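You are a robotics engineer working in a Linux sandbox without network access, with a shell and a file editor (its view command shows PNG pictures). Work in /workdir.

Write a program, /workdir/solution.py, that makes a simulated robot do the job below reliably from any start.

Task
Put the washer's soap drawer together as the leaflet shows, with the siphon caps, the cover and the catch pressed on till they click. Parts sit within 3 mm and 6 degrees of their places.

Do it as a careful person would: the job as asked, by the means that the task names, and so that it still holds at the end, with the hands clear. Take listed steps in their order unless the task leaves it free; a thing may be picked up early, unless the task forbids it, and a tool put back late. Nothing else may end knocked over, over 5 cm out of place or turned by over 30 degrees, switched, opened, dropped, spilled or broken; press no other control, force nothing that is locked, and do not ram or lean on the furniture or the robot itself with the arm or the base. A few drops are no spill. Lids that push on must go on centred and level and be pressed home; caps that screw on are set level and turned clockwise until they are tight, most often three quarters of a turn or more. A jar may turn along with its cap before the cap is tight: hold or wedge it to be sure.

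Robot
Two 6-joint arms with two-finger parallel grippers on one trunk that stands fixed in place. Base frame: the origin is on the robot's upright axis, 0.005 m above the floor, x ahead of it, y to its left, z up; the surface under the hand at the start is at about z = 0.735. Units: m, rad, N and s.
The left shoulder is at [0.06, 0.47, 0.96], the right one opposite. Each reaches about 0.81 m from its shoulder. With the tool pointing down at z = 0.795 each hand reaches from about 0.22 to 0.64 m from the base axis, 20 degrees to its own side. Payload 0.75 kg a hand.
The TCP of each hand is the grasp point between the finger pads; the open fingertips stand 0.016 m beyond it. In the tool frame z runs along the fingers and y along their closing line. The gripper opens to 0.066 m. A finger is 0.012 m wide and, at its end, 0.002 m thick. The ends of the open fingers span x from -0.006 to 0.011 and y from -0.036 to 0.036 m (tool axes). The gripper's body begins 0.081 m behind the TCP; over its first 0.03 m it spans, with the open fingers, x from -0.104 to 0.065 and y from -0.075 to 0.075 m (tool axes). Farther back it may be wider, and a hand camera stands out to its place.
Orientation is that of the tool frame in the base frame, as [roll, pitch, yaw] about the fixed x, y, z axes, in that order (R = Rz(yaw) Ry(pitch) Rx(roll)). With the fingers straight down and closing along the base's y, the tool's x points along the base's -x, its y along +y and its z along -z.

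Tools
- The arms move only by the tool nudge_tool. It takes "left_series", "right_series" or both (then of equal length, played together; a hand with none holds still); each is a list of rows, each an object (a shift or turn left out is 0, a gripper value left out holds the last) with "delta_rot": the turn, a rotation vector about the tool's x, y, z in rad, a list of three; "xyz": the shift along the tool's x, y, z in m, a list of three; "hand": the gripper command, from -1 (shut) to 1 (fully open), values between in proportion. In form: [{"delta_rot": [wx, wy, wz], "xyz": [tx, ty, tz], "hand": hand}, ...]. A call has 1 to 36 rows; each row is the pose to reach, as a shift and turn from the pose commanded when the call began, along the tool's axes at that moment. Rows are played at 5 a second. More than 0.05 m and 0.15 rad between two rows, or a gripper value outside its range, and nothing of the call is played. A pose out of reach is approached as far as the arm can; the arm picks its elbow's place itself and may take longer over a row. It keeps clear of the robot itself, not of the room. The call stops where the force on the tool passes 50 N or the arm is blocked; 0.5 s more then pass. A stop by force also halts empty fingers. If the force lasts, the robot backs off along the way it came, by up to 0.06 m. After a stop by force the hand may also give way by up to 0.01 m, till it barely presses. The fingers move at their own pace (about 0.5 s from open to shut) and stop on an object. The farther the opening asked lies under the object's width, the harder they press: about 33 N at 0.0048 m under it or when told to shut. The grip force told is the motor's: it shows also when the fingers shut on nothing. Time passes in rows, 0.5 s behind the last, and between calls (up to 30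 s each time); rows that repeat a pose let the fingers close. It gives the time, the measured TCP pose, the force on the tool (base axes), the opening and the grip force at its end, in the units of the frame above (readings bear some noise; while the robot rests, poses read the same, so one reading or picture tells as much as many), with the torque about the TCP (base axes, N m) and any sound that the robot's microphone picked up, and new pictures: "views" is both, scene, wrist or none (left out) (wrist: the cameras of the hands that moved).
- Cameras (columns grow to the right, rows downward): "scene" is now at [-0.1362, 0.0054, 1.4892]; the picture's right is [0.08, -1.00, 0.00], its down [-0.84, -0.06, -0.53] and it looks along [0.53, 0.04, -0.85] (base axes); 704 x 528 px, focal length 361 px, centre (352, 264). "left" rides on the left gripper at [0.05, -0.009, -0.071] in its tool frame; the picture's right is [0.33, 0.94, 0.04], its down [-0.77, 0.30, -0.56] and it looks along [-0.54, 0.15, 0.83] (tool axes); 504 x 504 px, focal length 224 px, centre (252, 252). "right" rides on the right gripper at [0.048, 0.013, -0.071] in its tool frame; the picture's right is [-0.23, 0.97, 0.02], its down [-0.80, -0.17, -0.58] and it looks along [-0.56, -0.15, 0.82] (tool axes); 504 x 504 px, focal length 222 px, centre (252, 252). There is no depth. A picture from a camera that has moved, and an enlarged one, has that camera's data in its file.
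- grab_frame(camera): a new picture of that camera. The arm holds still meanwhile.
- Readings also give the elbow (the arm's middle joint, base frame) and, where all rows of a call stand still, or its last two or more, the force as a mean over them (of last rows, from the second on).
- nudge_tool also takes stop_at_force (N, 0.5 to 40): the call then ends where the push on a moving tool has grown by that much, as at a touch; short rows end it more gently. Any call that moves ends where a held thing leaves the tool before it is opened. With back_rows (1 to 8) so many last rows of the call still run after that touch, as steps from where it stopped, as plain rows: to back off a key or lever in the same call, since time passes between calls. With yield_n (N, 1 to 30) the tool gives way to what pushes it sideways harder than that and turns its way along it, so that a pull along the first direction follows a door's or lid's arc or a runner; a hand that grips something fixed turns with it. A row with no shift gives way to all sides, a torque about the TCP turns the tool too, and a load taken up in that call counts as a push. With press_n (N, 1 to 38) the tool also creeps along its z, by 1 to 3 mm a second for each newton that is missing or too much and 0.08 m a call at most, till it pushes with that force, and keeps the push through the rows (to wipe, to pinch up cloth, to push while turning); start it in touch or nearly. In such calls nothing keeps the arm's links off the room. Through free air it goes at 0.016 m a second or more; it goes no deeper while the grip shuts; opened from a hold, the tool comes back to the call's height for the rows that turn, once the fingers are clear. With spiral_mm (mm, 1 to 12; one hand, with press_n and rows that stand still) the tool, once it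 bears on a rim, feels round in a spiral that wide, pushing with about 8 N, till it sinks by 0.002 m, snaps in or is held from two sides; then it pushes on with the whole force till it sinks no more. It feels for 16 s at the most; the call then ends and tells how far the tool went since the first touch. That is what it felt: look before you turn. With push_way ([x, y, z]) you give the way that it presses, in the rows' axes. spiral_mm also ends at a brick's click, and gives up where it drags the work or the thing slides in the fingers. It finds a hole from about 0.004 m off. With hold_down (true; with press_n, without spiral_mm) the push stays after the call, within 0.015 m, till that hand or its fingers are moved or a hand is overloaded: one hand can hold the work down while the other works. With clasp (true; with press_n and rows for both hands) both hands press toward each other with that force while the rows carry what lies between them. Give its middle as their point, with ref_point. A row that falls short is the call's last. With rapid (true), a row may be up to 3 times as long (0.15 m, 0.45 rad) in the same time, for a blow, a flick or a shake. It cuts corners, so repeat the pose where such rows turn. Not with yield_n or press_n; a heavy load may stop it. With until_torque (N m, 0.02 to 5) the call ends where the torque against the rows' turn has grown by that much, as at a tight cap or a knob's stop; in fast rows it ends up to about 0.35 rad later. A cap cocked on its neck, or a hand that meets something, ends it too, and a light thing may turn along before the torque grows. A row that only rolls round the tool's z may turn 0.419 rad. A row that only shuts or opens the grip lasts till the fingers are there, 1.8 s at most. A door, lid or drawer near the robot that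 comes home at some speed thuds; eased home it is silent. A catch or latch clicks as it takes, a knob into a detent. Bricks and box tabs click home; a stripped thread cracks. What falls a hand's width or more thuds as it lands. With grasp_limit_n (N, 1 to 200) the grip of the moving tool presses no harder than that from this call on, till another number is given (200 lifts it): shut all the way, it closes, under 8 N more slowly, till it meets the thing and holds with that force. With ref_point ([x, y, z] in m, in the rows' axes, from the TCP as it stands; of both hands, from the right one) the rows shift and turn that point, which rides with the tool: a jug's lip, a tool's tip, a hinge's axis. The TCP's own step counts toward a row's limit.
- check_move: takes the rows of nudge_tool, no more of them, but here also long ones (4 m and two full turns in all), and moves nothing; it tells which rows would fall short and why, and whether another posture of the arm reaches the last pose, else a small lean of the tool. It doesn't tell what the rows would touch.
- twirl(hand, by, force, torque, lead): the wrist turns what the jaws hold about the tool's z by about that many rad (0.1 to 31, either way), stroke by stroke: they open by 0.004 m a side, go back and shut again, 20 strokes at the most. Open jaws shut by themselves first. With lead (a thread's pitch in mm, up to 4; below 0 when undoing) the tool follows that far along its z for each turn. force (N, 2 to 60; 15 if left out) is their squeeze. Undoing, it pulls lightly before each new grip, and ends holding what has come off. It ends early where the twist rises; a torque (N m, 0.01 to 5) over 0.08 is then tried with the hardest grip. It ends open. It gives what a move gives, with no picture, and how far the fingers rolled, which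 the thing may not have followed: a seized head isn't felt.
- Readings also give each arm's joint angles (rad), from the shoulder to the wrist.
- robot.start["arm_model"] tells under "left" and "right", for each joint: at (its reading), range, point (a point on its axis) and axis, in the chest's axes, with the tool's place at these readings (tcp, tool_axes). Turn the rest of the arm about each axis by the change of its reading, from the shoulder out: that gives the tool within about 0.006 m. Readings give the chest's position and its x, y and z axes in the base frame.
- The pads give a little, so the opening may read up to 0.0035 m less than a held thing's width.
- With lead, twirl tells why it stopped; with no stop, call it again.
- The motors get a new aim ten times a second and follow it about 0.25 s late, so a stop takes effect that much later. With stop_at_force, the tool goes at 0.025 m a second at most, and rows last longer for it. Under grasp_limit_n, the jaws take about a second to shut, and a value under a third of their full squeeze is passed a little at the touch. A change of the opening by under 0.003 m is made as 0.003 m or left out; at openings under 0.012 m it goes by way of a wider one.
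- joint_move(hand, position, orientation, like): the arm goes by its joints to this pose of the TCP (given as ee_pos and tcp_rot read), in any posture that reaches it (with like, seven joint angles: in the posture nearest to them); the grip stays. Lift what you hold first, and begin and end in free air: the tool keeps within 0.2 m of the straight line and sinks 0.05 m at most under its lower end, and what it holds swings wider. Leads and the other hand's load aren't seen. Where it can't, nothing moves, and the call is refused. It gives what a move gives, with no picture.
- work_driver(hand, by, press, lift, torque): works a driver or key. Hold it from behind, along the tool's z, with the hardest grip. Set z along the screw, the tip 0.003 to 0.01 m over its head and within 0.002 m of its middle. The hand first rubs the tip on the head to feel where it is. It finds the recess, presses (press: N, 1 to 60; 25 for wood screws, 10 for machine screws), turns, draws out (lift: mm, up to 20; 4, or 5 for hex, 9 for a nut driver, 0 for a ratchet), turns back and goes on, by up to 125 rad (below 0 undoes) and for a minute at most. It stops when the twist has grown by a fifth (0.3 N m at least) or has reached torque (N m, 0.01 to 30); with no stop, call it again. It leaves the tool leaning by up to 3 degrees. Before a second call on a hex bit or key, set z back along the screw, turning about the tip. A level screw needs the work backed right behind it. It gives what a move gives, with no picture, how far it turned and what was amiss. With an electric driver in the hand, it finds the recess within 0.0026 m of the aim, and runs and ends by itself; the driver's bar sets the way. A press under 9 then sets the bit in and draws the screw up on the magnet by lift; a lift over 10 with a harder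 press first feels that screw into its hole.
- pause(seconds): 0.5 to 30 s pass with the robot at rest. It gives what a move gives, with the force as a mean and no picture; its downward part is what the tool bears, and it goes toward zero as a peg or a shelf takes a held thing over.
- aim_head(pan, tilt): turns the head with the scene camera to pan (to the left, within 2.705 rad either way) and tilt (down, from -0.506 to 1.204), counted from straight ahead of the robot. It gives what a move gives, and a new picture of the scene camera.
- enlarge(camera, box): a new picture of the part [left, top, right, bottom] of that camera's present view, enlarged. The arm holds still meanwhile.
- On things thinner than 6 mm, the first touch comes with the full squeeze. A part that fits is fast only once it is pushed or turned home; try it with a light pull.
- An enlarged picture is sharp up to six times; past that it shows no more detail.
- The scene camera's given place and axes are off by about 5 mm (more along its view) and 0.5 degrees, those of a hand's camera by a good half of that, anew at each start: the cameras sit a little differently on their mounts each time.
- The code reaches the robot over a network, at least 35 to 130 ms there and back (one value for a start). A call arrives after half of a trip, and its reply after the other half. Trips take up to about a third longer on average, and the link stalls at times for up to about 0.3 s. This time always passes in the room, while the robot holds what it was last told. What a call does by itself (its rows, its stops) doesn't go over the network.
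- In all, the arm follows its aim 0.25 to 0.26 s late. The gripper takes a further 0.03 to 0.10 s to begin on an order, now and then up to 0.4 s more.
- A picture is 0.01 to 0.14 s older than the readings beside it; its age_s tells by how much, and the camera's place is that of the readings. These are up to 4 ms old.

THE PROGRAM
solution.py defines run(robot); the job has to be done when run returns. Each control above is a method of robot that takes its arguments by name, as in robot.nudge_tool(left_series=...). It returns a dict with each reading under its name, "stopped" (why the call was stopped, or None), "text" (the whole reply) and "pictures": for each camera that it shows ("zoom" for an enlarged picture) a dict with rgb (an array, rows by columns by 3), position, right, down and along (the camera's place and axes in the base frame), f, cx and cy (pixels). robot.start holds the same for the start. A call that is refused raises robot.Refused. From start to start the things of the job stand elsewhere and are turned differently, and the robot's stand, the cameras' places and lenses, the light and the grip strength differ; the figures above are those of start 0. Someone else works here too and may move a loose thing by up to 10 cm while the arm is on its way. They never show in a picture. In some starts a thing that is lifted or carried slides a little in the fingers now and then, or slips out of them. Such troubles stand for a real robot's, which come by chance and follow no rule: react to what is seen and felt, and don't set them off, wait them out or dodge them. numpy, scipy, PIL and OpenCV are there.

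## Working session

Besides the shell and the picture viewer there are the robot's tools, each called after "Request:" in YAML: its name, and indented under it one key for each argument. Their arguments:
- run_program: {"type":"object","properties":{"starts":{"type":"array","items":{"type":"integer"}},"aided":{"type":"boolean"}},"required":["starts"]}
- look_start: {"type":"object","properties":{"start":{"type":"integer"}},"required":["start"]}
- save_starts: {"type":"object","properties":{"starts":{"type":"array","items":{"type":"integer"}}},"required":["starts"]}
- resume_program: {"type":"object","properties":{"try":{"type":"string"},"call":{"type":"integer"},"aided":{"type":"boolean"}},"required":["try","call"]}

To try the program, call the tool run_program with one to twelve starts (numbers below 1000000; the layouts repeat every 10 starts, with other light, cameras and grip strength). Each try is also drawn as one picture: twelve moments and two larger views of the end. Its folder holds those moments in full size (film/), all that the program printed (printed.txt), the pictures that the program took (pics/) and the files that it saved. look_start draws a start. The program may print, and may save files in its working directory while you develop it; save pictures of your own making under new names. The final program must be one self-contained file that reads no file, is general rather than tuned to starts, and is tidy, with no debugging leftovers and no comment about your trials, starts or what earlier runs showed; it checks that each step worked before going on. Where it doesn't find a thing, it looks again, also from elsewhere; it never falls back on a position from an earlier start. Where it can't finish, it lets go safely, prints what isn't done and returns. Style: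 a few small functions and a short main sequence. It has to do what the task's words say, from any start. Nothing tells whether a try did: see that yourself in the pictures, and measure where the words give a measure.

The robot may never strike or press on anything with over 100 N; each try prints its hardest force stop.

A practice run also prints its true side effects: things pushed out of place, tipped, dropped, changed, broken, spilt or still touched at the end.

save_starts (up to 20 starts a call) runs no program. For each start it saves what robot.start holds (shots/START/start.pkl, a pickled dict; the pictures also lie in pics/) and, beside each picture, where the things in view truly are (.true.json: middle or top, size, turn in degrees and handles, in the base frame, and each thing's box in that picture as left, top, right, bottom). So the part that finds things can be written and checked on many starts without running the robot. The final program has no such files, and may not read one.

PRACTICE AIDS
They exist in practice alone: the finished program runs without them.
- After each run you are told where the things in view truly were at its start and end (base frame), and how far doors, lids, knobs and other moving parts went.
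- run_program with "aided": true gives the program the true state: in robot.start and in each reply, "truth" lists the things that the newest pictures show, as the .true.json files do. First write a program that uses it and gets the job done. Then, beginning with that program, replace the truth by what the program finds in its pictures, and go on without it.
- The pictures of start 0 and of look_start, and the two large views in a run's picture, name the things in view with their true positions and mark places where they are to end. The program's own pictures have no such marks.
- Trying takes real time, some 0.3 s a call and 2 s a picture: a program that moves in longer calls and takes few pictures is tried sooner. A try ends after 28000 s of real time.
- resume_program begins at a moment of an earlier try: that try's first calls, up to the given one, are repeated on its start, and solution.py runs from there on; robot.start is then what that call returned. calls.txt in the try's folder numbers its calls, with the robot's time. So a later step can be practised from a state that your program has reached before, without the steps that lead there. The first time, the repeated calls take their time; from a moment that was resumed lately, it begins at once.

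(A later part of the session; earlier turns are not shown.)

```bash
cd /workdir && cat src/a_geom.py src/b_parts.py src/c_fit.py
```

```text
"""Assembles the washer's soap drawer with two arms, guided by the hand cameras.

Parts are found by colour and measured by fitting their edges. Each is taken by a hand that
can seat it (laid down and taken anew where need be), steered in while both cameras watch,
pressed home and checked.
"""
import collections
import contextlib
import functools
import itertools
import re

import cv2
import numpy as np
from scipy.optimize import least_squares
from scipy.spatial import ConvexHull
from scipy.spatial.transform import Rotation

MM, DEG = 0.001, np.pi / 180
X, Y, Z = np.eye(3)
inv, norm = np.linalg.inv, np.linalg.norm
DICE = np.random.default_rng(0)


class Setback(Exception):
    """A step did not work out; it may be tried again."""


# ---------------------------------------------------------------- geometry

def unit(v):
    return v / (norm(v, axis=-1, keepdims=True) + 1e-12)


def dots(a, b):
    return np.einsum('...i,...i', a, b)


def shifted(places):
    """4 x 4 poses from one or many shifts."""
    T = np.tile(np.eye(4), np.shape(places)[:-1] + (1, 1))
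    T[..., :3, 3] = places
    return T


def turned(axis, angles):
    """4 x 4 poses from one or many turns about an axis."""
    K = np.zeros((4, 4))
    K[:3, :3] = np.cross(np.eye(3), axis)
    angles = np.asarray(angles, float)[..., None, None]
    return np.eye(4) + np.sin(angles) * K + (1 - np.cos(angles)) * (K @ K)


def pose(place, turn):
    """A pose from a place and a rotation vector."""
    return shifted(place) @ turned(unit(np.asarray(turn, float)), norm(turn))


def about(point, turn):
    return pose(point, turn) @ shifted(-point)


def turn_of(T):
    return Rotation.from_matrix(T[..., :3, :3]).as_rotvec()


def apply(T, points):
    return np.asarray(points) @ T[:3, :3].T + T[:3, 3]


def chains(*links):
    """Every product of one pose from each of the lists."""
    return functools.reduce(lambda a, b: (a.reshape(-1, 1, 4, 4) @ b).reshape(-1, 4, 4), map(np.asarray, links))


def spins(count):
    return turned(Z, np.arange(count) * 2 * np.pi / count)


def swing(a, b):
    """The shortest rotation vector that takes direction a to direction b."""
    return unit(np.cross(a, b)) * np.arccos(np.clip(unit(a) @ unit(b), -1, 1))


def line(a, b, step):
    """Poses on the straight way from a to b, about a step apart."""
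    shift, turn = b[:3, 3] - a[:3, 3], turn_of(inv(a) @ b)
    count = int(np.ceil(max(norm(shift), 0.2 * norm(turn), 1e-6) / step))
    return [shifted(shift * t) @ a @ pose((0, 0, 0), turn * t) for t in np.arange(1, count + 1) / count]


def cheapest(costs, extra, tries=400):
    """The index with the least cost plus extra(index), which is only worked out where it could win."""
    best, least = None, np.inf
    for index in np.argsort(costs)[:tries]:
        if costs[index] >= least:
            break
        total = costs[index] + extra(index)
        if total < least:
            best, least = index, total
    return best, least


class Solid:
    """A convex body: the hull of its corners, grown by a rounding radius."""

    def __init__(self, corners, radius):
        self.corners, self.radius = corners, radius
        hull = ConvexHull(corners)
        planes = np.unique(hull.equations.round(7), axis=0)
        self.normals, self.offsets = planes[:, :3], planes[:, 3] - radius
        self.edges = []
        for i, neighbours in enumerate(hull.neighbors):
            for j in neighbours[neighbours > i]:
                n1, n2 = hull.equations[i, :3], hull.equations[j, :3]
                if n1 @ n2 < 0.9999:
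                    a, b = corners[list(set(hull.simplices[i]) & set(hull.simplices[j]))]
                    self.edges.append((a, b, n1, n2))

    def beads(self, step):
        """Rows of point, tangent, the two faces' normals and radius, strung along the edges."""
        return np.array([[*(a + (b - a) * t), *tangent, *n1, *n2, self.radius]
                         for a, b, n1, n2 in self.edges
                         for n, tangent in [(max(1, round(norm(b - a) / step)), unit(b - a))]
                         for t in (np.arange(n) + 0.5) / n])

    def distance(self, points):
        return (points @ self.normals.T + self.offsets).max(axis=-1)

    def crossing(self, eye, points):
        """Where each ray from the eye enters the body (1 at its point, inf if it misses)."""
        rate = (points - eye) @ self.normals.T + 1e-12
        t = -(self.normals @ eye + self.offsets) / rate
        enter, leave = np.where(rate < 0, t, 0).max(axis=1), np.where(rate > 0, t, np.inf).min(axis=1)
        return np.where(enter < leave, enter, np.inf)


def hull(corners, radius=0.0):
    return np.array(list(corners), float), radius


def box(xs, ys, zs, radius=0.0):
    return hull(itertools.product(*[(min(s) + radius, max(s) - radius) for s in (xs, ys, zs)]), radius)


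def rod(x, y, r, zs, radius=0.0, sides=20):
    return hull([(x + (r - radius) * np.cos(a), y + (r - radius) * np.sin(a), z)
                 for a in np.arange(sides) * 2 * np.pi / sides for z in (zs[0] + radius, zs[1] - radius)], radius)


class Shape:
    """A union of hulls (in mm, times a scale), with points strung along the edges that a camera can see."""

    def __init__(self, hulls, step, scale=1.0, holes=()):
        self.solids, holes = ([Solid(c * scale * MM, r * scale * MM) for c, r in group] for group in (hulls, holes))
        self.step, rows = step * MM, []
        for solid in self.solids:
            beads = solid.beads(step * MM)
            skin = beads[:, :3] + solid.radius * unit(beads[:, 6:9] + beads[:, 9:12])
            gaps = [other.distance(skin) for other in self.solids if other is not solid]
            rows.append(beads[np.min(gaps, axis=0) > 0.05 * MM] if gaps else beads)
        for hole in holes:
            beads = hole.beads(step * MM)
            beads[:, [6, 7, 9, 10]] *= -1
            rows.append(beads[np.maximum(beads[:, 8], beads[:, 11]) > 0.9])
        self.points, self.tangents, self.n1, self.n2, self.radii = np.split(np.vstack(rows), [3, 6, 9, 12], axis=1)
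        self.skin = self.points + self.radii * unit(self.n1 + self.n2)
        self.corners = np.vstack([solid.corners for solid in self.solids])
        self.low = np.min([s.corners.min(axis=0) - s.radius for s in self.solids], axis=0)
        self.high = np.max([s.corners.max(axis=0) + s.radius for s in self.solids], axis=0)
        self.middle, self.reach = (self.low + self.high) / 2, norm(self.high - self.low) / 2
        size = self.high - self.low
        self.lengthwise, self.slender = np.eye(3)[size.argmax()], size.max() > 1.5 * np.median(size)

    def foot(self, T):
        """The height of the lowest point at one or many poses."""
        return T[..., 2, 3] + np.min([(T[..., 2, :3] @ s.corners.T).min(axis=-1) - s.radius
                                      for s in self.solids], axis=0)

    def gap(self, points, limit):
        """The least distance to the points, up to a limit."""
        points = points[((points > self.low - limit) & (points < self.high + limit)).all(axis=1)]
        return min(s.distance(points).min(initial=limit) for s in self.solids) if len(points) else limit

    def crossing(self, eye, points):
        return np.min([s.crossing(eye, points) for s in self.solids], axis=0)

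    def edges_from(self, eye):
        """Visible edge points, their tangents and outward directions, and which lie on the outline."""
        f1, f2 = (dots(n, eye - self.points) > self.radii[:, 0] for n in (self.n1, self.n2))
        crease = f1 & f2 & (dots(self.n1, self.n2) < 0.5) & (self.radii[:, 0] == 0)
        keep = (f1 != f2) | crease
        points, tangents, radii = self.points[keep], self.tangents[keep], self.radii[keep]
        ridge = unit(self.n1 + self.n2)[keep]
        out = unit(np.cross(tangents, eye - points))
        out *= np.sign(dots(out, ridge) + 1e-9)[:, None]
        points = points + radii * out
        lift = out * 0.75 * radii + ridge * 0.1 * MM
        seen = self.crossing(eye, points + lift) > 1
        outline = np.isinf(self.crossing(eye, (points + lift + out * 0.5 * MM)[seen])) & ~crease[keep][seen]
        return points[seen], tangents[seen], out[seen], outline


def clearance(bodies, others, limit):
    """The least gap between two lists of (shape, pose), up to a limit."""
    least = limit
    for (a, Ta), (b, Tb) in itertools.product(bodies, others):
        if norm(apply(Ta, a.middle) - apply(Tb, b.middle)) < a.reach + b.reach + limit and least > -2 * MM:
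            T = inv(Tb) @ Ta
            least = min(least, b.gap(apply(T, a.skin), limit), a.gap(apply(inv(T), b.skin), limit))
    return least


# ---------------------------------------------------------------- the parts (sizes in mm, at scale 1)

# hue (degrees), saturation and value ranges; and the ways in which the colour differs from what lies around it
COLOURS = {'blue': ((197, 240), (0.4, 1), (0.12, 1), [(-0.7, 0, 0.7)]),
           'teal': ((145, 190), (0.25, 1), (0.1, 1), [(-0.7, 0.7, 0)]),
           'orange': ((10, 38), (0.76, 1), (0.4, 1), [(0.7, 0, -0.7)]),
           'wood': ((24, 62), (0.18, 0.7), (0.4, 1), [(0.3, 0.7, 0)]),
           'grey': ((0, 360), (0, 0.38), (0.1, 0.6), [(-1.3, 0, 1.3), (-0.3, -0.3, -0.2), (0, 0, 0.6)]),
           'white': ((0, 360), (0, 0.28), (0.35, 1), [(0, 0.5, 0.5)]),
           'black': ((0, 360), (0, 1), (0, 0.25), [(-0.6, -0.6, -0.5)])}
UPRIGHT, BOTH = np.eye(4)[None], (1, -1)
FLAT, ON_END, UPENDED = turned(X, [np.pi / 2]), turned(Y, [np.pi / 2]), turned(X, [np.pi])
LEANS, ALL_ROUND = range(-45, 46, 15), range(-180, 180, 15)
SOFTENER_X, MAIN_X = 39.25, -34.25                      # the middles of the shell's two sides


class Part:
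    """A thing on the table: its looks, how it can rest and be gripped, and where it belongs on the shell."""

    def __init__(self, name, colour, shape, scale, rests=(UPRIGHT,), twins=1, grasps=(), seat=None,
                 entry=0, travel=0, clicks=False, tippy=False, likenesses=UPRIGHT):
        self.name, self.colour, self.shape, self.clicks = name, colour, shape, clicks
        self.rests = np.array([shifted(-Z * shape.foot(R)) @ R for R in np.vstack(rests) @ shifted(-shape.middle)])
        self.lays = self.rests[tippy:]                  # the rests in which it may be laid down
        self.twins = spins(twins)                       # the turns that leave it looking the same
        self.likenesses = likenesses                    # and those that it could be mistaken for
        if grasps:
            self.grasps, self.widths, self.grasp_costs, self.seat_costs = map(np.array, zip(*grasps))
            self.grasps[:, :3, 3] *= scale * MM
            self.widths, self.grasp_costs = self.widths * scale * MM, self.grasp_costs.astype(float)
        self.top = shape.skin[shape.skin[:, 2] > shape.high[2] - MM].mean(axis=0) * [1, 1, 0] + shape.high * Z
        self.seat = None if seat is None else shifted(np.array(seat) * scale * MM)
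        self.entry, self.travel = entry * scale * MM, travel * scale * MM  # first touch above the seat; how far to guide it
        self.T, self.last_seen, self.fitted = None, None, []
        self.snapped, self.presses, self.done = False, 0, False

    @property
    def middle(self):
        return apply(self.T, self.shape.middle)

    @property
    def body(self):
        return self.shape, self.T

    def fittings(self, T):
        """The bodies of the parts seated on this one, were it at a pose."""
        return [(part.shape, T @ part.seat) for part in self.fitted]

    def covers(self, place, margin=0.0):
        """Whether a place lies over the part's ground plan."""
        return self.T is not None and (abs(apply(inv(self.T), place)) < self.shape.high + margin)[:2].all()

    def levelled(self, T):
        """The pose, made level if it is close to one of the ways to rest; and whether it is."""
        ups = chains(self.rests, spins(360) if len(self.twins) > 2 else self.twins)[:, 2, :3] @ T[:3, :3].T
        turn = swing(ups[ups[:, 2].argmax()], Z)
        level = norm(turn) * self.shape.reach < 2.5 * MM
        return about(apply(T, self.shape.middle), turn * level) @ T, level

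    def forget(self):
        self.T, self.last_seen = None, self.middle


def pinches(point, across, width, angles, depth=0, cost=0.0, seat_cost=np.inf):
    """Grasps that close along an axis, with the hand swung about that axis and the tips a depth past the point."""
    toward = -Y if across is Z else -Z
    square = np.eye(4)
    square[:3, :3] = np.array([np.cross(across, toward), across, toward]).T
    return [(shifted(point) @ turned(across, angle * DEG) @ square @ flip @ shifted(Z * depth), width, cost, seat_cost)
            for angle in angles for flip in spins(2)]


def shell_part(scale):
    walls = [box((-74, 74), (-109, 109), (0.2, 3)), box((5, 74), (-1.5, 1.5), (1, 60)), box((-75, 75), (107, 110), (0, 60)),
             *(box((x - 1.5, x + 1.5), (-109, 109), (0, 60)) for x in (-73.5, 5, 73.5))]
    flange = hull((s * x, y, z) for s in BOTH for x, z in ((83, 0), (83, 55), (80, 60)) for y in (-110, -107))
    posts = [rod(SOFTENER_X, s * 52, 4.5, (1, 40), 1.8, 12) for s in BOTH]
    ribs = [box((MAIN_X + s * 11.8, MAIN_X + s * 14.8), (103, 113), (40, 62)) for s in BOTH]
    guides = [hull((x, at + s * y, z) for x in xs for y, z in ((1.9, 1), (5, 1), (5, 58), (4, 58), (1.9, 54)))
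              for at in (-30, 52) for xs in ((-74, -67), (-1.5, 5)) for s in BOTH]
    grasps = (pinches((5, 23, 44), X, 3, LEANS[2:5]) + pinches((5, 80, 44), X, 3, LEANS[2:5], cost=1)
              + pinches((5, -70, 44), X, 3, LEANS[1:6], cost=1) + pinches((-73.5, 10, 42), X, 3, LEANS[1:6], cost=2)
              + pinches((73.5, -50, 42), X, 3, LEANS[1:6], cost=3) + pinches((73.5, 50, 42), X, 3, LEANS[1:6], cost=3)
              + pinches((-34, -108.5, 43), Y, 3, LEANS[1:6], cost=2) + pinches((39, 108.5, 44), Y, 3, LEANS[1:6], cost=2))
    return Part('shell', 'white', Shape([*walls, flange, *posts, *ribs, *guides], 3, scale), scale, grasps=grasps)


def cap_part(scale, name, y):
    shape = Shape([rod(0, 0, 9, (0, 44), 1, 40), rod(0, 0, 13, (43, 46), 0.5, 40)], 1.5, scale)
    by_head = pinches((0, 0, 44.5), Y, 26, range(0, 61, 15), 5, seat_cost=0)[1::2]  # so that the camera sees the stem
    grasps = (by_head + pinches((0, 0, 44.5), Y, 26, range(15, 136, 15), 5, 1)
              + pinches((0, 0, 24), Y, 18, range(75, 136, 15), 3) + pinches((0, 0, 23), Z, 46, [0], 3, 3))
    return Part(name, 'blue', shape, scale, (turned(Y, [-84.6 * DEG]), UPRIGHT, UPENDED), 24, grasps,
                (SOFTENER_X, y, 5), 35, 20, True)


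def cover_part(scale):
    lips = [box((s * 30, s * 32.2), (e * 3, e * 97), (0, 8.5)) for s in BOTH for e in BOTH]
    shape = Shape([box((-35.75, 35.75), (-100, 100), (8, 10)), box((-6, 6), (-27.7, 27.7), (8.5, 26), 1.5), *lips],
                  3, scale, [rod(0, s * 75, 14, (8, 10), 0, 32) for s in BOTH])
    return Part('cover', 'blue', shape, scale, twins=2, grasps=pinches((0, 0, 17), X, 12, LEANS, 2, seat_cost=0),
                seat=(SOFTENER_X, 0, 52), entry=8, travel=3.5, clicks=True)


def blade(a, b, top):
    return hull((x, y, z) for x, z in ((a + 2, 0), (a, 4), (a, top), (b, top), (b, 4), (b - 2, 0)) for y in (-1.5, 1.5))


def divider_part(scale, name, colour, plates, y):
    shape = Shape([*plates, box((-14, 14), (-4, 4), (54, 72), 1.4)], 1.5, scale)
    grasps = (pinches((0, 0, 63), X, 28, LEANS, 3, seat_cost=0) + pinches((0, 0, 62), Y, 8, LEANS, 3, seat_cost=8)
              + pinches((0, 0, 62), X, 28, range(-90, 91, 15), -1, 2, 2))
    return Part(name, colour, shape, scale, (UPRIGHT, turned(X, [87.4 * DEG])), 2, grasps, (MAIN_X, y, 3), 55, 53,
                tippy=True)


def catch_part(scale):
    legs = [box((-11, 11), (s * 1.9, s * 6.5), (0, 14), 0.8) for s in BOTH]
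    grasps = (pinches((0, 0, 20), Y, 13, ALL_ROUND, 3, seat_cost=0) + pinches((0, 0, 18), X, 22, ALL_ROUND, 1, seat_cost=8)
              + pinches((0, 0, 14), Z, 28, ALL_ROUND, 1, 1))
    return Part('catch', 'orange', Shape([box((-11, 11), (-6.5, 6.5), (14, 28), 2.3), *legs], 0.8, scale), scale,
                (FLAT, UPRIGHT, ON_END, UPENDED), 2, grasps, (MAIN_X, 108.5, 46), 16, 5, True)


def front_part(scale):
    frame = [box((-87.6, 87.6), (-3, 8), (60, 64)), *(box((s * 83.8, s * 87.6), (-3, 8), (0, 61)) for s in BOTH),
             *(box((s * 76.6, s * 85), (4.5, 8), (0, 61)) for s in BOTH)]
    return Part('front', 'white', Shape([box((-100, 100), (-18, 0), (0, 82), 2.6), *frame], 3, scale), scale,
                grasps=pinches((0, -9, 72), Y, 18, LEANS, 2, seat_cost=0), seat=(0, -110.6, 0), entry=60, travel=58,
                likenesses=[about(-Y * 9 * scale * MM, Z * turn) for turn in (0, np.pi)])


def board_part(scale):
    rails = [box((-85, 5), (y + s * 2.3, y + s * 8.9), (8, 26), 1) for y in (-30, 30) for s in BOTH]
    pegs = [rod(60, y, 4, (8, 24), 0.8, 12) for y in (-32, 32)]
    return Part('board', 'wood', Shape([box((-95, 95), (-60, 60), (0, 10), 1.5), *rails, *pegs], 3, scale), scale)


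def leaflet_part():
    stand = hull((x, y, z) for x, z in ((0, 0), (104, 285), (207, 0)) for y in (-222, 222))
    return Part('leaflet', 'white', Shape([stand], 6), 1)


def loose_parts(scale):
    """The parts that go on the shell, in the leaflet's order."""
    teeth = [blade(a, b, 36.5) for a, b in ((-37, -24), (-19.5, -13.5), (-8.5, -2.5), (2.5, 8.5), (13.5, 19.5), (24, 37))]
    return [cap_part(scale, 'rear cap', 52), cap_part(scale, 'front cap', -52), cover_part(scale),
            divider_part(scale, 'comb', 'grey', [box((-37, 37), (-1.5, 1.5), (36, 54)), *teeth], -30),
            divider_part(scale, 'gate', 'teal', [blade(-37, 37, 54)], 52),
            catch_part(scale), front_part(scale)]


# ---------------------------------------------------------------- fitting shapes to pictures

def camera_pose(raw):
    return pose(raw['position'], turn_of(np.array([raw['right'], raw['down'], raw['along']]).T))


class Picture:
    """A picture with its lens, the camera's pose T, and the bodies that ride along in front of the camera."""

    def __init__(self, raw, T, riders=()):
        self.rgb, self.f, self.centre = np.asarray(raw['rgb']), raw['f'], np.array([raw['cx'], raw['cy']]) - 0.5
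        self.T, self.riders, self.size = T, riders, np.array(self.rgb.shape[1::-1])
        self.smooth = cv2.GaussianBlur(self.rgb.astype(np.float32), (0, 0), 0.7)

    @property
    def eye(self):
        return self.T[:3, 3]

    @property
    def fingers(self):
        return [(shape, self.T @ T) for shape, T in self.riders]

    def project(self, points):
        local = (points - self.eye) @ self.T[:3, :3]
        return self.centre + self.f * local[..., :2] / np.maximum(local[..., 2:], 1e-3)

    def on_level(self, pixels, z):
        flat = (np.asarray(pixels) - self.centre) / self.f
        rays = np.concatenate([flat, np.ones_like(flat[..., :1])], axis=-1) @ self.T[:3, :3].T
        return self.eye + rays * (z - self.eye[2]) / np.minimum(rays[..., 2:], -1e-3)

    def shows(self, points, screens=()):
        """Which points lie in the picture and not behind the fingers or one of the (shape, pose) screens."""
        pixels = self.project(points)
        seen = ((pixels > 3) & (pixels < self.size - 4)).all(axis=1)
        rays = unit(points - self.eye)
        for shape, T in [*self.fingers, *screens]:
            near = seen & (norm(np.cross(rays, apply(T, shape.middle) - self.eye), axis=1) < shape.reach)
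            if near.any():
                seen[near] = shape.crossing(apply(inv(T), self.eye), apply(inv(T), points[near] - rays[near] * MM)) > 1
        return seen

    def colours(self, pixels):
        return cv2.remap(self.smooth, pixels.astype(np.float32), None, cv2.INTER_LINEAR,
                         borderMode=cv2.BORDER_REPLICATE)

    def coloured(self, colour):
        """Which pixels have a colour. Those that are near the table's are told from it by comparison."""
        low, high = np.array(COLOURS[colour][:3]).T
        hsv = cv2.cvtColor(self.smooth / 256, cv2.COLOR_RGB2HSV)
        shown = ((hsv >= low) & (hsv <= high)).all(axis=2)
        warmth, value = hsv[..., 1] * np.cos((hsv[..., 0] - 20) * DEG), hsv[..., 2]
        table = (warmth > 0.14) & (value > 0.2)
        if table.any() and colour == 'wood':
            shown &= value > 1.25 * np.median(value[table])
        elif table.any() and colour in ('grey', 'white'):
            shown &= warmth < max(0.15, 0.6 * np.percentile(warmth[table], 85))
        return shown

    def silhouette(self, bodies, shrink=1):
        canvas = np.zeros(self.size[::-1] // shrink, np.uint8)
        for shape, T in bodies:
            for solid in shape.solids:
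                corners = solid.corners + solid.radius * unit(solid.corners - solid.corners.mean(axis=0))
                pixels = np.clip((self.project(apply(T, corners)) + 0.5) / shrink - 0.5, -2000, 2000)
                cv2.fillConvexPoly(canvas, cv2.convexHull((pixels * 8).astype(np.int32)), 1, shift=3)
        return canvas


class EdgeMatch:
    """The picture's edges that lie within some pixels across each visible edge of a part."""

    def __init__(self, pic, part, T, span, screens):
        points, tangents, out, outline = part.shape.edges_from(apply(inv(T), pic.eye))
        seen = np.flatnonzero(pic.shows(apply(T, points), [*screens, *part.fittings(T)]))
        seen = seen[np.argsort(~outline[seen], kind='stable')]
        spacing = 0.7 * part.shape.step * pic.f / norm(apply(T, part.shape.middle) - pic.eye)
        seen = seen[np.unique(pic.project(apply(T, points[seen])) // spacing @ [1, 1000], return_index=True)[1]]
        self.pic, self.points, outline = pic, points[seen], outline[seen]
        self.pixels = pic.project(apply(T, self.points))
        along = unit(pic.project(apply(T, self.points + tangents[seen] * 1e-4)) - self.pixels)
        self.across = along[:, ::-1] * [1, -1]
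        outward = pic.project(apply(T, self.points + out[seen] * 1e-4)) - self.pixels
        self.across *= np.sign(dots(self.across, outward) + 1e-12)[:, None]
        steps = np.arange(-span - 2, span + 3.0)
        self.places = self.strength = np.zeros((0, 1))
        if not len(seen):
            return
        strip = self.pixels[:, None] + steps[:, None] * self.across[:, None]
        left, middle, right = (pic.colours(strip + k * along[:, None]) for k in (-1.5, 0, 1.5))
        colour = (left + middle + right) / 3
        fall, sideways = (colour[:, :-2] - colour[:, 2:]) / 2, (left - right)[:, 1:-1] / 3
        tinted = (fall @ np.float32(COLOURS[part.colour][3]).T).max(axis=2)
        slope = np.where(outline[:, None], tinted, norm(fall, axis=2) * 0.58)
        a, b, c = slope[:, :-2], slope[:, 1:-1], slope[:, 2:]
        peak = (b > a) & (b >= c) & (b > 1.5) & (norm(sideways, axis=2) < 0.5 * norm(fall, axis=2))[:, 1:-1]
        strength = np.where(peak, b / (abs(b) + 8), 0)
        places = steps[2:-2] + np.where(peak, 0.5 * (a - c) / np.minimum(a - 2 * b + c, -1e-6), 0)
        best = np.argsort(-strength, axis=1)[:, :5]
        self.places, self.strength = (np.take_along_axis(v, best, axis=1) for v in (places, strength))

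    def pull(self, T, pivot, width):
        """Per edge point: how it moves with the pose, how far off the picture's edge is, and its weight."""
        points = apply(T, self.points)
        pixels = self.pic.project(points)
        off = self.places - dots(pixels - self.pixels, self.across)[:, None]
        weights = self.strength ** 2 * np.exp(-0.5 * (off / width) ** 2)
        total = weights.sum(axis=1)
        depth = (points - self.pic.eye) @ self.pic.T[:3, 2]
        local = np.c_[self.pic.f * self.across, -dots(self.across, pixels - self.pic.centre)] / depth[:, None]
        shift = local @ self.pic.T[:3, :3].T
        return (np.c_[shift, np.cross(points - pivot, shift)],
                (weights * off).sum(axis=1) / (total + 1e-9), total / (total + 0.1))


class Fit:
    """Refines a part's pose by its edges, sought up to a span (m) away.

    The doubt is the first pose's spread: sideways and in height (mm), in tilt and in heading (degrees).
    A jolt, in units of the doubt, makes the search begin elsewhere.
    """

    def __init__(self, part, T, pics, doubt, span, screens=(), jolt=np.zeros(6)):
        spread = np.repeat(np.array(doubt) * [MM, MM, DEG, DEG], [2, 1, 2, 1])
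        prior, moved = np.diag(spread ** -2.0), jolt * spread
        T = shifted(moved[:3]) @ about(apply(T, part.shape.middle), moved[3:]) @ T
        pivot = apply(T, part.shape.middle)
        zooms = np.array([pic.f / norm(pivot - pic.eye) for pic in pics])
        spans = np.minimum(span * zooms, 70)
        for stage in range(2 + int(np.log(max(spans.max() / 3, 1)) / np.log(1.5) + 0.5)):
            reaches = np.maximum(spans / 1.5 ** stage, 3).round()
            self.matches = [EdgeMatch(pic, part, T, reach, screens) for pic, reach in zip(pics, reaches)]
            for share in (2, 2.5, 3):
                pulls = [match.pull(T, pivot, reach / share) for match, reach in zip(self.matches, reaches)]
                J, off, weight = map(np.concatenate, zip(*pulls))
                trust = weight / np.repeat(0.5 + reaches / share, [len(p[1]) for p in pulls]) ** 2
                trust *= min(1, 400 / reaches.max() / (len(off) + 1))
                step = np.linalg.solve((J.T * trust) @ J + prior, J.T @ (trust * off) - prior @ moved)
                T = shifted(step[:3]) @ about(pivot, step[3:]) @ T
                pivot, moved = pivot + step[:3], moved + step
        self.T, self.count = T, len(off)
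        matched = (weight > 0.25) * np.exp(-0.5 * off ** 2)
        self.score = matched.sum() / (len(off) + 15)
        if part.shape.slender:                          # the few edges at its ends count for a third
            ends = (unit(J[:, :3]) @ T[:3, :3] @ part.shape.lengthwise) ** 2
            self.score += (matched @ ends / (ends.sum() + 0.5) - self.score) / 3
        self.score -= 0.003 * moved @ prior @ moved


def best_fit(part, starts, pics, doubt, span, screens=(), tries=1, enough=1.0):
    """The best of some tries from each of the first poses; it stops at a fit that scores enough."""
    fits = []
    for jolt in [np.zeros(6), *DICE.normal(0, 0.7, (tries - 1, 6))]:
        fits += [Fit(part, T, pics, doubt, span, screens, jolt) for T in starts]
        best = max(fits, key=lambda fit: fit.score)
        if best.score >= enough:
            break
    return best
```

```bash
cd /workdir && cat src/d_arm.py src/e_cell.py
```

```text
# ---------------------------------------------------------------- the arms

UPPER_ARM, FOREARM, PALM = 0.30593, 0.29992, 0.19971
TIP = shifted([0.003, 0, 0.0155])                       # the middle between the fingertips, from the TCP
JOINT_LOW, JOINT_HIGH = np.array([[-2.0, -0.9, 0.22, -2.2, 0.25, -3.0], [2.0, 1.41, 2.5, 2.2, 2.15, 3.0]])
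LIMIT_COSTS, LIMIT_SPANS = np.array([[2, 2, 4, 2, 2, 2], [0.15, 0.15, 0.3, 0.15, 0.15, 0.15]])
STIFFNESS = np.array([43, 265, 227, 78, 37, 10.4])      # N m / rad
STICTION = np.array([0.17, 0.76, 0.3, 0.14, 0.15, 0.14]) * DEG  # how far each joint trails its command
SAG = np.array([0, 0.45, -0.1, 0, 0, 0]) * DEG
WIDEST, EMPTY = 0.066, 0.001                            # openings: the widest, and that of fingers shut on nothing


def finger_hulls(opening, sections):
    return [hull([(x, side * (opening / 2 + y), z) for z, xs, ys in sections for x in xs for y in ys], 0.01)
            for side in (1, -1)]


FINGER = [(0, (-5, 5), (0, 1.6)), (-50, (-23.5, 14.6), (5.2, 24.2))]
KNUCKLE = [FINGER[1], (-60, (-27, 25), (6.3, 27)), (-97, (-27, 25), (7, 27))]


@functools.lru_cache(maxsize=None)
def fingers_shape(opening):
    return Shape(finger_hulls(opening, FINGER) + finger_hulls(opening, KNUCKLE), 3)


@functools.lru_cache(maxsize=None)
def hand_shape(opening):
    """The fingers at an opening in mm and, with a margin, the rail, camera, bracket and wrist."""
    bracket = hull((x, y, z) for x, z in ((-30, -125), (-72, -116), (-107, -120), (-120, -150), (-30, -180))
                   for y in (-23, 23))
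    bulk = [box((-27, 32), (-75, 75), (-122, -96)), box((30, 64), (-28, 28), (-116, -86)), bracket,
            box((-36, 36), (-36, 36), (-255, -120))]
    return Shape(finger_hulls(opening, FINGER + KNUCKLE) + [hull(corners, 6) for corners, _ in bulk], 3)


class Arm:
    """One arm. Poses are those of the fingertips, corrected for the offsets of the joints' readings."""

    def __init__(self, robot, name, side):
        self.robot, self.name, self.side = robot, name, side
        self.shoulder = np.array([0.06, 0.47 * side, 0.96])
        self.home = np.array([0.1 * side, 0, 1.6, 0, 1.5, 0])
        self.offsets, self.lead, self.grip = np.zeros(6), np.zeros(6), 1.0
        self.snapped = False                            # whether a snap was heard since this was last cleared
        self.load = self.hold = None                    # the part in the hand, and its pose there
        self.read(robot.start)
        self.mount = inv(self.T) @ camera_pose(robot.start['pictures'][name])
        self.relax()

    def frames(self, q):
        links = [shifted(self.shoulder) @ turned(Z, q[0]), turned(Y, q[1]), shifted(Z * UPPER_ARM) @ turned(Y, q[2]),
                 shifted(Z * FOREARM) @ turned(Z, q[3]), turned(Y, q[4]), turned(Z, q[5]), shifted(Z * PALM) @ TIP]
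        return list(itertools.accumulate(links, np.matmul))

    def forward(self, q):
        return self.frames(q)[-1]

    def joints(self, T):
        T = T @ inv(TIP)
        wrist = T[..., :3, 3] - T[..., :3, 2] * PALM - self.shoulder
        reach, waist = norm(wrist, axis=-1), np.arctan2(wrist[..., 1], wrist[..., 0])
        bend = np.arccos(np.clip((reach ** 2 - UPPER_ARM ** 2 - FOREARM ** 2) / (2 * UPPER_ARM * FOREARM), -1, 0.99))
        lift = np.arccos(wrist[..., 2] / reach) - np.arctan2(FOREARM * np.sin(bend), UPPER_ARM + FOREARM * np.cos(bend))
        M = turned(Y, -lift - bend) @ turned(Z, -waist) @ T
        return np.stack([waist, lift, bend, np.arctan2(M[..., 1, 2], M[..., 0, 2]),
                         np.arccos(np.clip(M[..., 2, 2], -1, 1)), np.arctan2(M[..., 2, 1], -M[..., 2, 0])], axis=-1)

    def strain(self, T):
        """A cost that grows toward the joints' limits; inf beyond them."""
        q = self.joints(T)
        margin = np.minimum(np.minimum(q, q - self.offsets) - JOINT_LOW, JOINT_HIGH - q + self.offsets)
        return np.where(margin > 0, LIMIT_COSTS * np.exp(-abs(margin) / LIMIT_SPANS), np.inf).sum(axis=-1)

    def call(self, control, **arguments):
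        try:
            reply = getattr(self.robot, control)(**arguments)
        except self.robot.Refused as refusal:
            raise Setback(f'the robot refused: {refusal}') from refusal
        self.snapped |= bool(re.search('heard:.*(snap|click)', reply['text']))
        return reply

    def read(self, reply):
        turn = Rotation.from_euler('xyz', reply[self.name + '_tcp_rot']).as_rotvec()
        self.reading = self.joints(pose(reply[self.name + '_ee_pos'], turn) @ TIP)
        self.opening, self.force = reply[self.name + '_gripper_width'], np.array(reply[self.name + '_ft_force'])

    @property
    def q(self):
        return self.reading + self.offsets

    @property
    def T(self):
        return self.forward(self.q)

    @property
    def target(self):
        return self.forward(self.goal + self.offsets)

    def relax(self):
        """In free air: counts the next move from where the arm has really got to."""
        self.goal, self.aim = self.reading, self.reading + self.lead - SAG

    def play(self, aims):
        """Sends joint commands as rows of the tool."""
        steps = [self.aim]
        for aim in aims:
            change = inv(self.forward(steps[-1])) @ self.forward(aim)
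            count = 1 + int(max(norm(change[:3, 3]) / 0.04, norm(turn_of(change)) / 0.13))
            steps += list(np.linspace(steps[-1], aim, count + 1)[1:])
        steps.append(steps[-1])
        for first in range(1, len(steps), 36):
            batch = steps[first:first + 36]
            moves = [TIP @ inv(self.forward(self.aim)) @ self.forward(aim) @ inv(TIP) for aim in batch]
            rows = [{'xyz': T[:3, 3].tolist(), 'delta_rot': turn_of(T).tolist(), 'hand': self.grip} for T in moves]
            reply = self.call('nudge_tool', **{self.name + '_series': rows}, views='none')
            self.read(reply)
            self.aim = batch[-1]
            if reply['stopped']:
                self.relax()
                raise Setback(f"the {self.name} arm stopped: {reply['stopped']}")

    def follow(self, path, free=True):
        """Moves through the poses, each joint's command leading by what its friction holds it back."""
        aims = []
        for goal in np.clip(self.joints(np.array(path)) - self.offsets, JOINT_LOW - 0.04, JOINT_HIGH + 0.04):
            self.lead = np.clip(self.lead + 12 * (goal - self.goal), -STICTION, STICTION)
            self.goal = goal
            aims.append(goal + self.lead - SAG)
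        self.play(aims)
        if free:
            self.relax()

    def go(self, *stops, step=0.01, free=True):
        stops = [self.target, *stops]
        self.follow([T for a, b in zip(stops, stops[1:]) for T in line(a, b, step)], free)

    def shift(self, by, free=True):
        self.go(shifted(by) @ self.target, step=0.01 if norm(by) < 0.01 else 0.005, free=free)

    def lean(self, force):
        """The change of the joint commands under which the resting fingertips exert a force."""
        *frames, tip = self.frames(self.q)
        levers = [np.cross(T[:3, :3] @ axis, tip[:3, 3] - T[:3, 3]) for T, axis in zip(frames, (Z, Y, Y, Z, Y, Z))]
        return np.array(levers) @ force / STIFFNESS

    def unload(self):
        """Stops pushing on what the hand touches."""
        self.play([self.reading + self.lead - SAG])
        self.relax()

    def set_opening(self, opening):
        self.grip = float(np.clip(2 * opening / WIDEST - 1, -1, 1))
        self.play([self.aim] * 3)

    def lens(self, raw=None):
        """A picture as seen from where the camera is now."""
        raw = raw or self.robot.start['pictures'][self.name]
        return Picture(raw, self.T @ self.mount, [(fingers_shape(round(self.opening / MM)), inv(self.mount))])

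    def picture(self):
        return self.lens(self.call('grab_frame', camera=self.name)['pictures'][self.name])

    def close_up(self, points, margin):
        """An enlarged picture of the points, with a margin (m) around them."""
        lens = self.lens()
        rim = lens.project(points[:, None] + margin * np.vstack([lens.T[:3, :2].T, -lens.T[:3, :2].T]))
        low, high = np.clip([rim.min(axis=(0, 1)), rim.max(axis=(0, 1))], 0, lens.size)
        half = int(np.clip(max(high - low) / 2, lens.size.min() / 12, lens.size.min() / 2))
        x, y = np.clip((low + high) / 2, half, lens.size - half).astype(int).tolist()
        reply = self.call('enlarge', camera=self.name, box=[x - half, y - half, x + half, y + half])
        return self.lens(reply['pictures']['zoom'])

    def bodies(self, T):
        """The hand and its load at a pose."""
        load = [(self.load.shape, T @ self.hold)] if self.load else []
        return [(hand_shape(round(self.opening / MM)), T), *load]


# ---------------------------------------------------------------- the work place, and moving about in it

STAND = Shape([box((-200, 185), (-700, 700), (650, 835)), *(rod(60, s * 470, 110, (800, 1000), 0, 8) for s in BOTH)], 30)
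FOREARM_SHAPE = Shape([box((-30, 30), (-35, 35), (0, 330))], 20)


class Cell:
    """What is known of the arms, the table and the things on it."""

    def __init__(self, robot):
        self.arms = [Arm(robot, 'right', -1), Arm(robot, 'left', 1)]
        self.table, self.leaflet = 0.735, leaflet_part()
        self.size_parts(1.0)

    def size_parts(self, scale):
        self.shell, self.board, self.loose = shell_part(scale), board_part(scale), loose_parts(scale)
        self.things = sorted([self.leaflet, self.shell, self.board, *self.loose], key=lambda part: -part.shape.reach)

    def other(self, arm):
        return self.arms[arm is self.arms[0]]

    def ground(self, part, place):
        """The height on which a part rests at a place."""
        for base, floor in ((self.board, 0.01), (self.shell, 0.003)):
            if base in self.standing(part) and base.covers(place):
                return self.table + floor
        return self.table

    def settle(self, part, T):
        """Takes a measured pose as the part's, set down on what it seems to rest on."""
        T, level = part.levelled(T)
        gap = part.shape.foot(T) - (self.ground(part, apply(T, part.shape.middle)) if level else self.table)
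        part.T = shifted(-Z * gap * (gap < 0.008)) @ T

    def standing(self, *but):
        """The things that rest by themselves and whose places are known."""
        loads = [arm.load for arm in self.arms]
        return [part for part in self.things if part.T is not None and part not in (*but, *loads, *self.shell.fitted)]

    def bodies(self, *but):
        bodies = [body for part in self.standing(*but) for body in (part.body, *part.fittings(part.T))]
        return [(shape, T) for shape, T in bodies if shape not in [part.shape for part in but]]

    def obstacles(self, arm, *but):
        other = self.other(arm)
        return self.bodies(*but) + other.bodies(other.T) + [(FOREARM_SHAPE, other.frames(other.q)[2]), (STAND, np.eye(4))]


def lowest(bodies):
    return min(shape.foot(T) for shape, T in bodies)


def crossing_at(arm, end, level, tuck):
    """A way through the joints' space that stays above a level, with the arm drawn in by a share on the way."""
    def raised(T):
        q = arm.joints(shifted(Z * max(0, level - lowest(arm.bodies(T)))) @ T)
        return np.clip(q - arm.offsets, JOINT_LOW, JOINT_HIGH) + arm.offsets

    a, b = raised(arm.T), raised(end)
    count = 3 + int(20 * tuck + max(abs(b - a) / [0.05, 0.05, 0.06, 0.09, 0.09, 0.09]))
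    t = np.sin(np.linspace(0, np.pi / 2, count))[:, None] ** 2
    way = a + t * (b - a)
    way += tuck * np.sin(np.pi * t) * (arm.home - way) * [0, 1, 1, 1, 1, 0]
    return np.array([arm.forward(raised(arm.forward(q))) for q in way])


def travel(cell, arm, end, height=0.11):
    """Goes straight up, across at the first clear height from the given one on, and straight down to a pose."""
    others = cell.obstacles(arm)
    for room, tuck, more in itertools.product((0.02, 0.006), (0, 0.35, 0.7), (0, 0.03, 0.06, 0.1, 0.16)):
        way = crossing_at(arm, end, cell.table + height + more, tuck)
        if all(clearance(arm.bodies(T), others, room) >= room for T in way):
            arm.follow([*line(arm.T, way[0], 0.015), way[0], *way, way[-1], *line(way[-1], end, 0.015)])
            return
    raise Setback(f'the {arm.name} arm has no clear way')


def park(cell, arm):
    if abs(arm.q - arm.home)[:3].max() > 0.15:
        travel(cell, arm, arm.forward(np.r_[arm.home[:5], np.clip(arm.q[5], -2.5, 2.5)]), 0.14)


def view(cell, arm, points, distance, toward=Z, skip=(), height=0.11):
    """Takes the camera to where it sees the points well, from about a distance and a direction."""
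    middle = (points.min(axis=0) + points.max(axis=0)) / 2
    cameras = chains([shifted(middle)], spins(18), turned(Y, np.arange(110, 180, 11) * DEG), spins(18),
                     shifted(-Z * distance * np.array([[1], [1.3], [1.7], [2.3]])), [turned(X, -20 * DEG)])
    tools, sights = cameras @ inv(arm.mount), cameras[:, :3, 3] - middle
    costs = (arm.strain(tools) + 2 * np.arccos(np.clip(unit(sights) @ unit(toward), -1, 1))
             + 2 * norm(sights, axis=1) / distance + 0.1 * abs(arm.joints(tools) - arm.q).sum(axis=1))
    costs[hand_shape(66).foot(tools) < cell.table + height] = np.inf
    others, screens = cell.obstacles(arm), cell.obstacles(arm, *skip)
    lens = arm.lens()
    lens.riders = [(fingers_shape(66), inv(arm.mount))]

    def drawbacks(index):
        lens.T = cameras[index]
        if clearance([(hand_shape(66), tools[index])], others, 0.04) < 0.04:
            return np.inf
        return 4 * (1 - lens.shows(points, screens).mean())

    best, _ = cheapest(costs, drawbacks, 1500)
    if best is None:
        raise Setback(f'the {arm.name} camera has no free view')
    travel(cell, arm, tools[best], height)
    if arm.grip < 1:
        arm.set_opening(WIDEST)


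def landmarks(part, T=None):
    return apply(part.T if T is None else T, part.shape.skin[::len(part.shape.skin) // 40])
```

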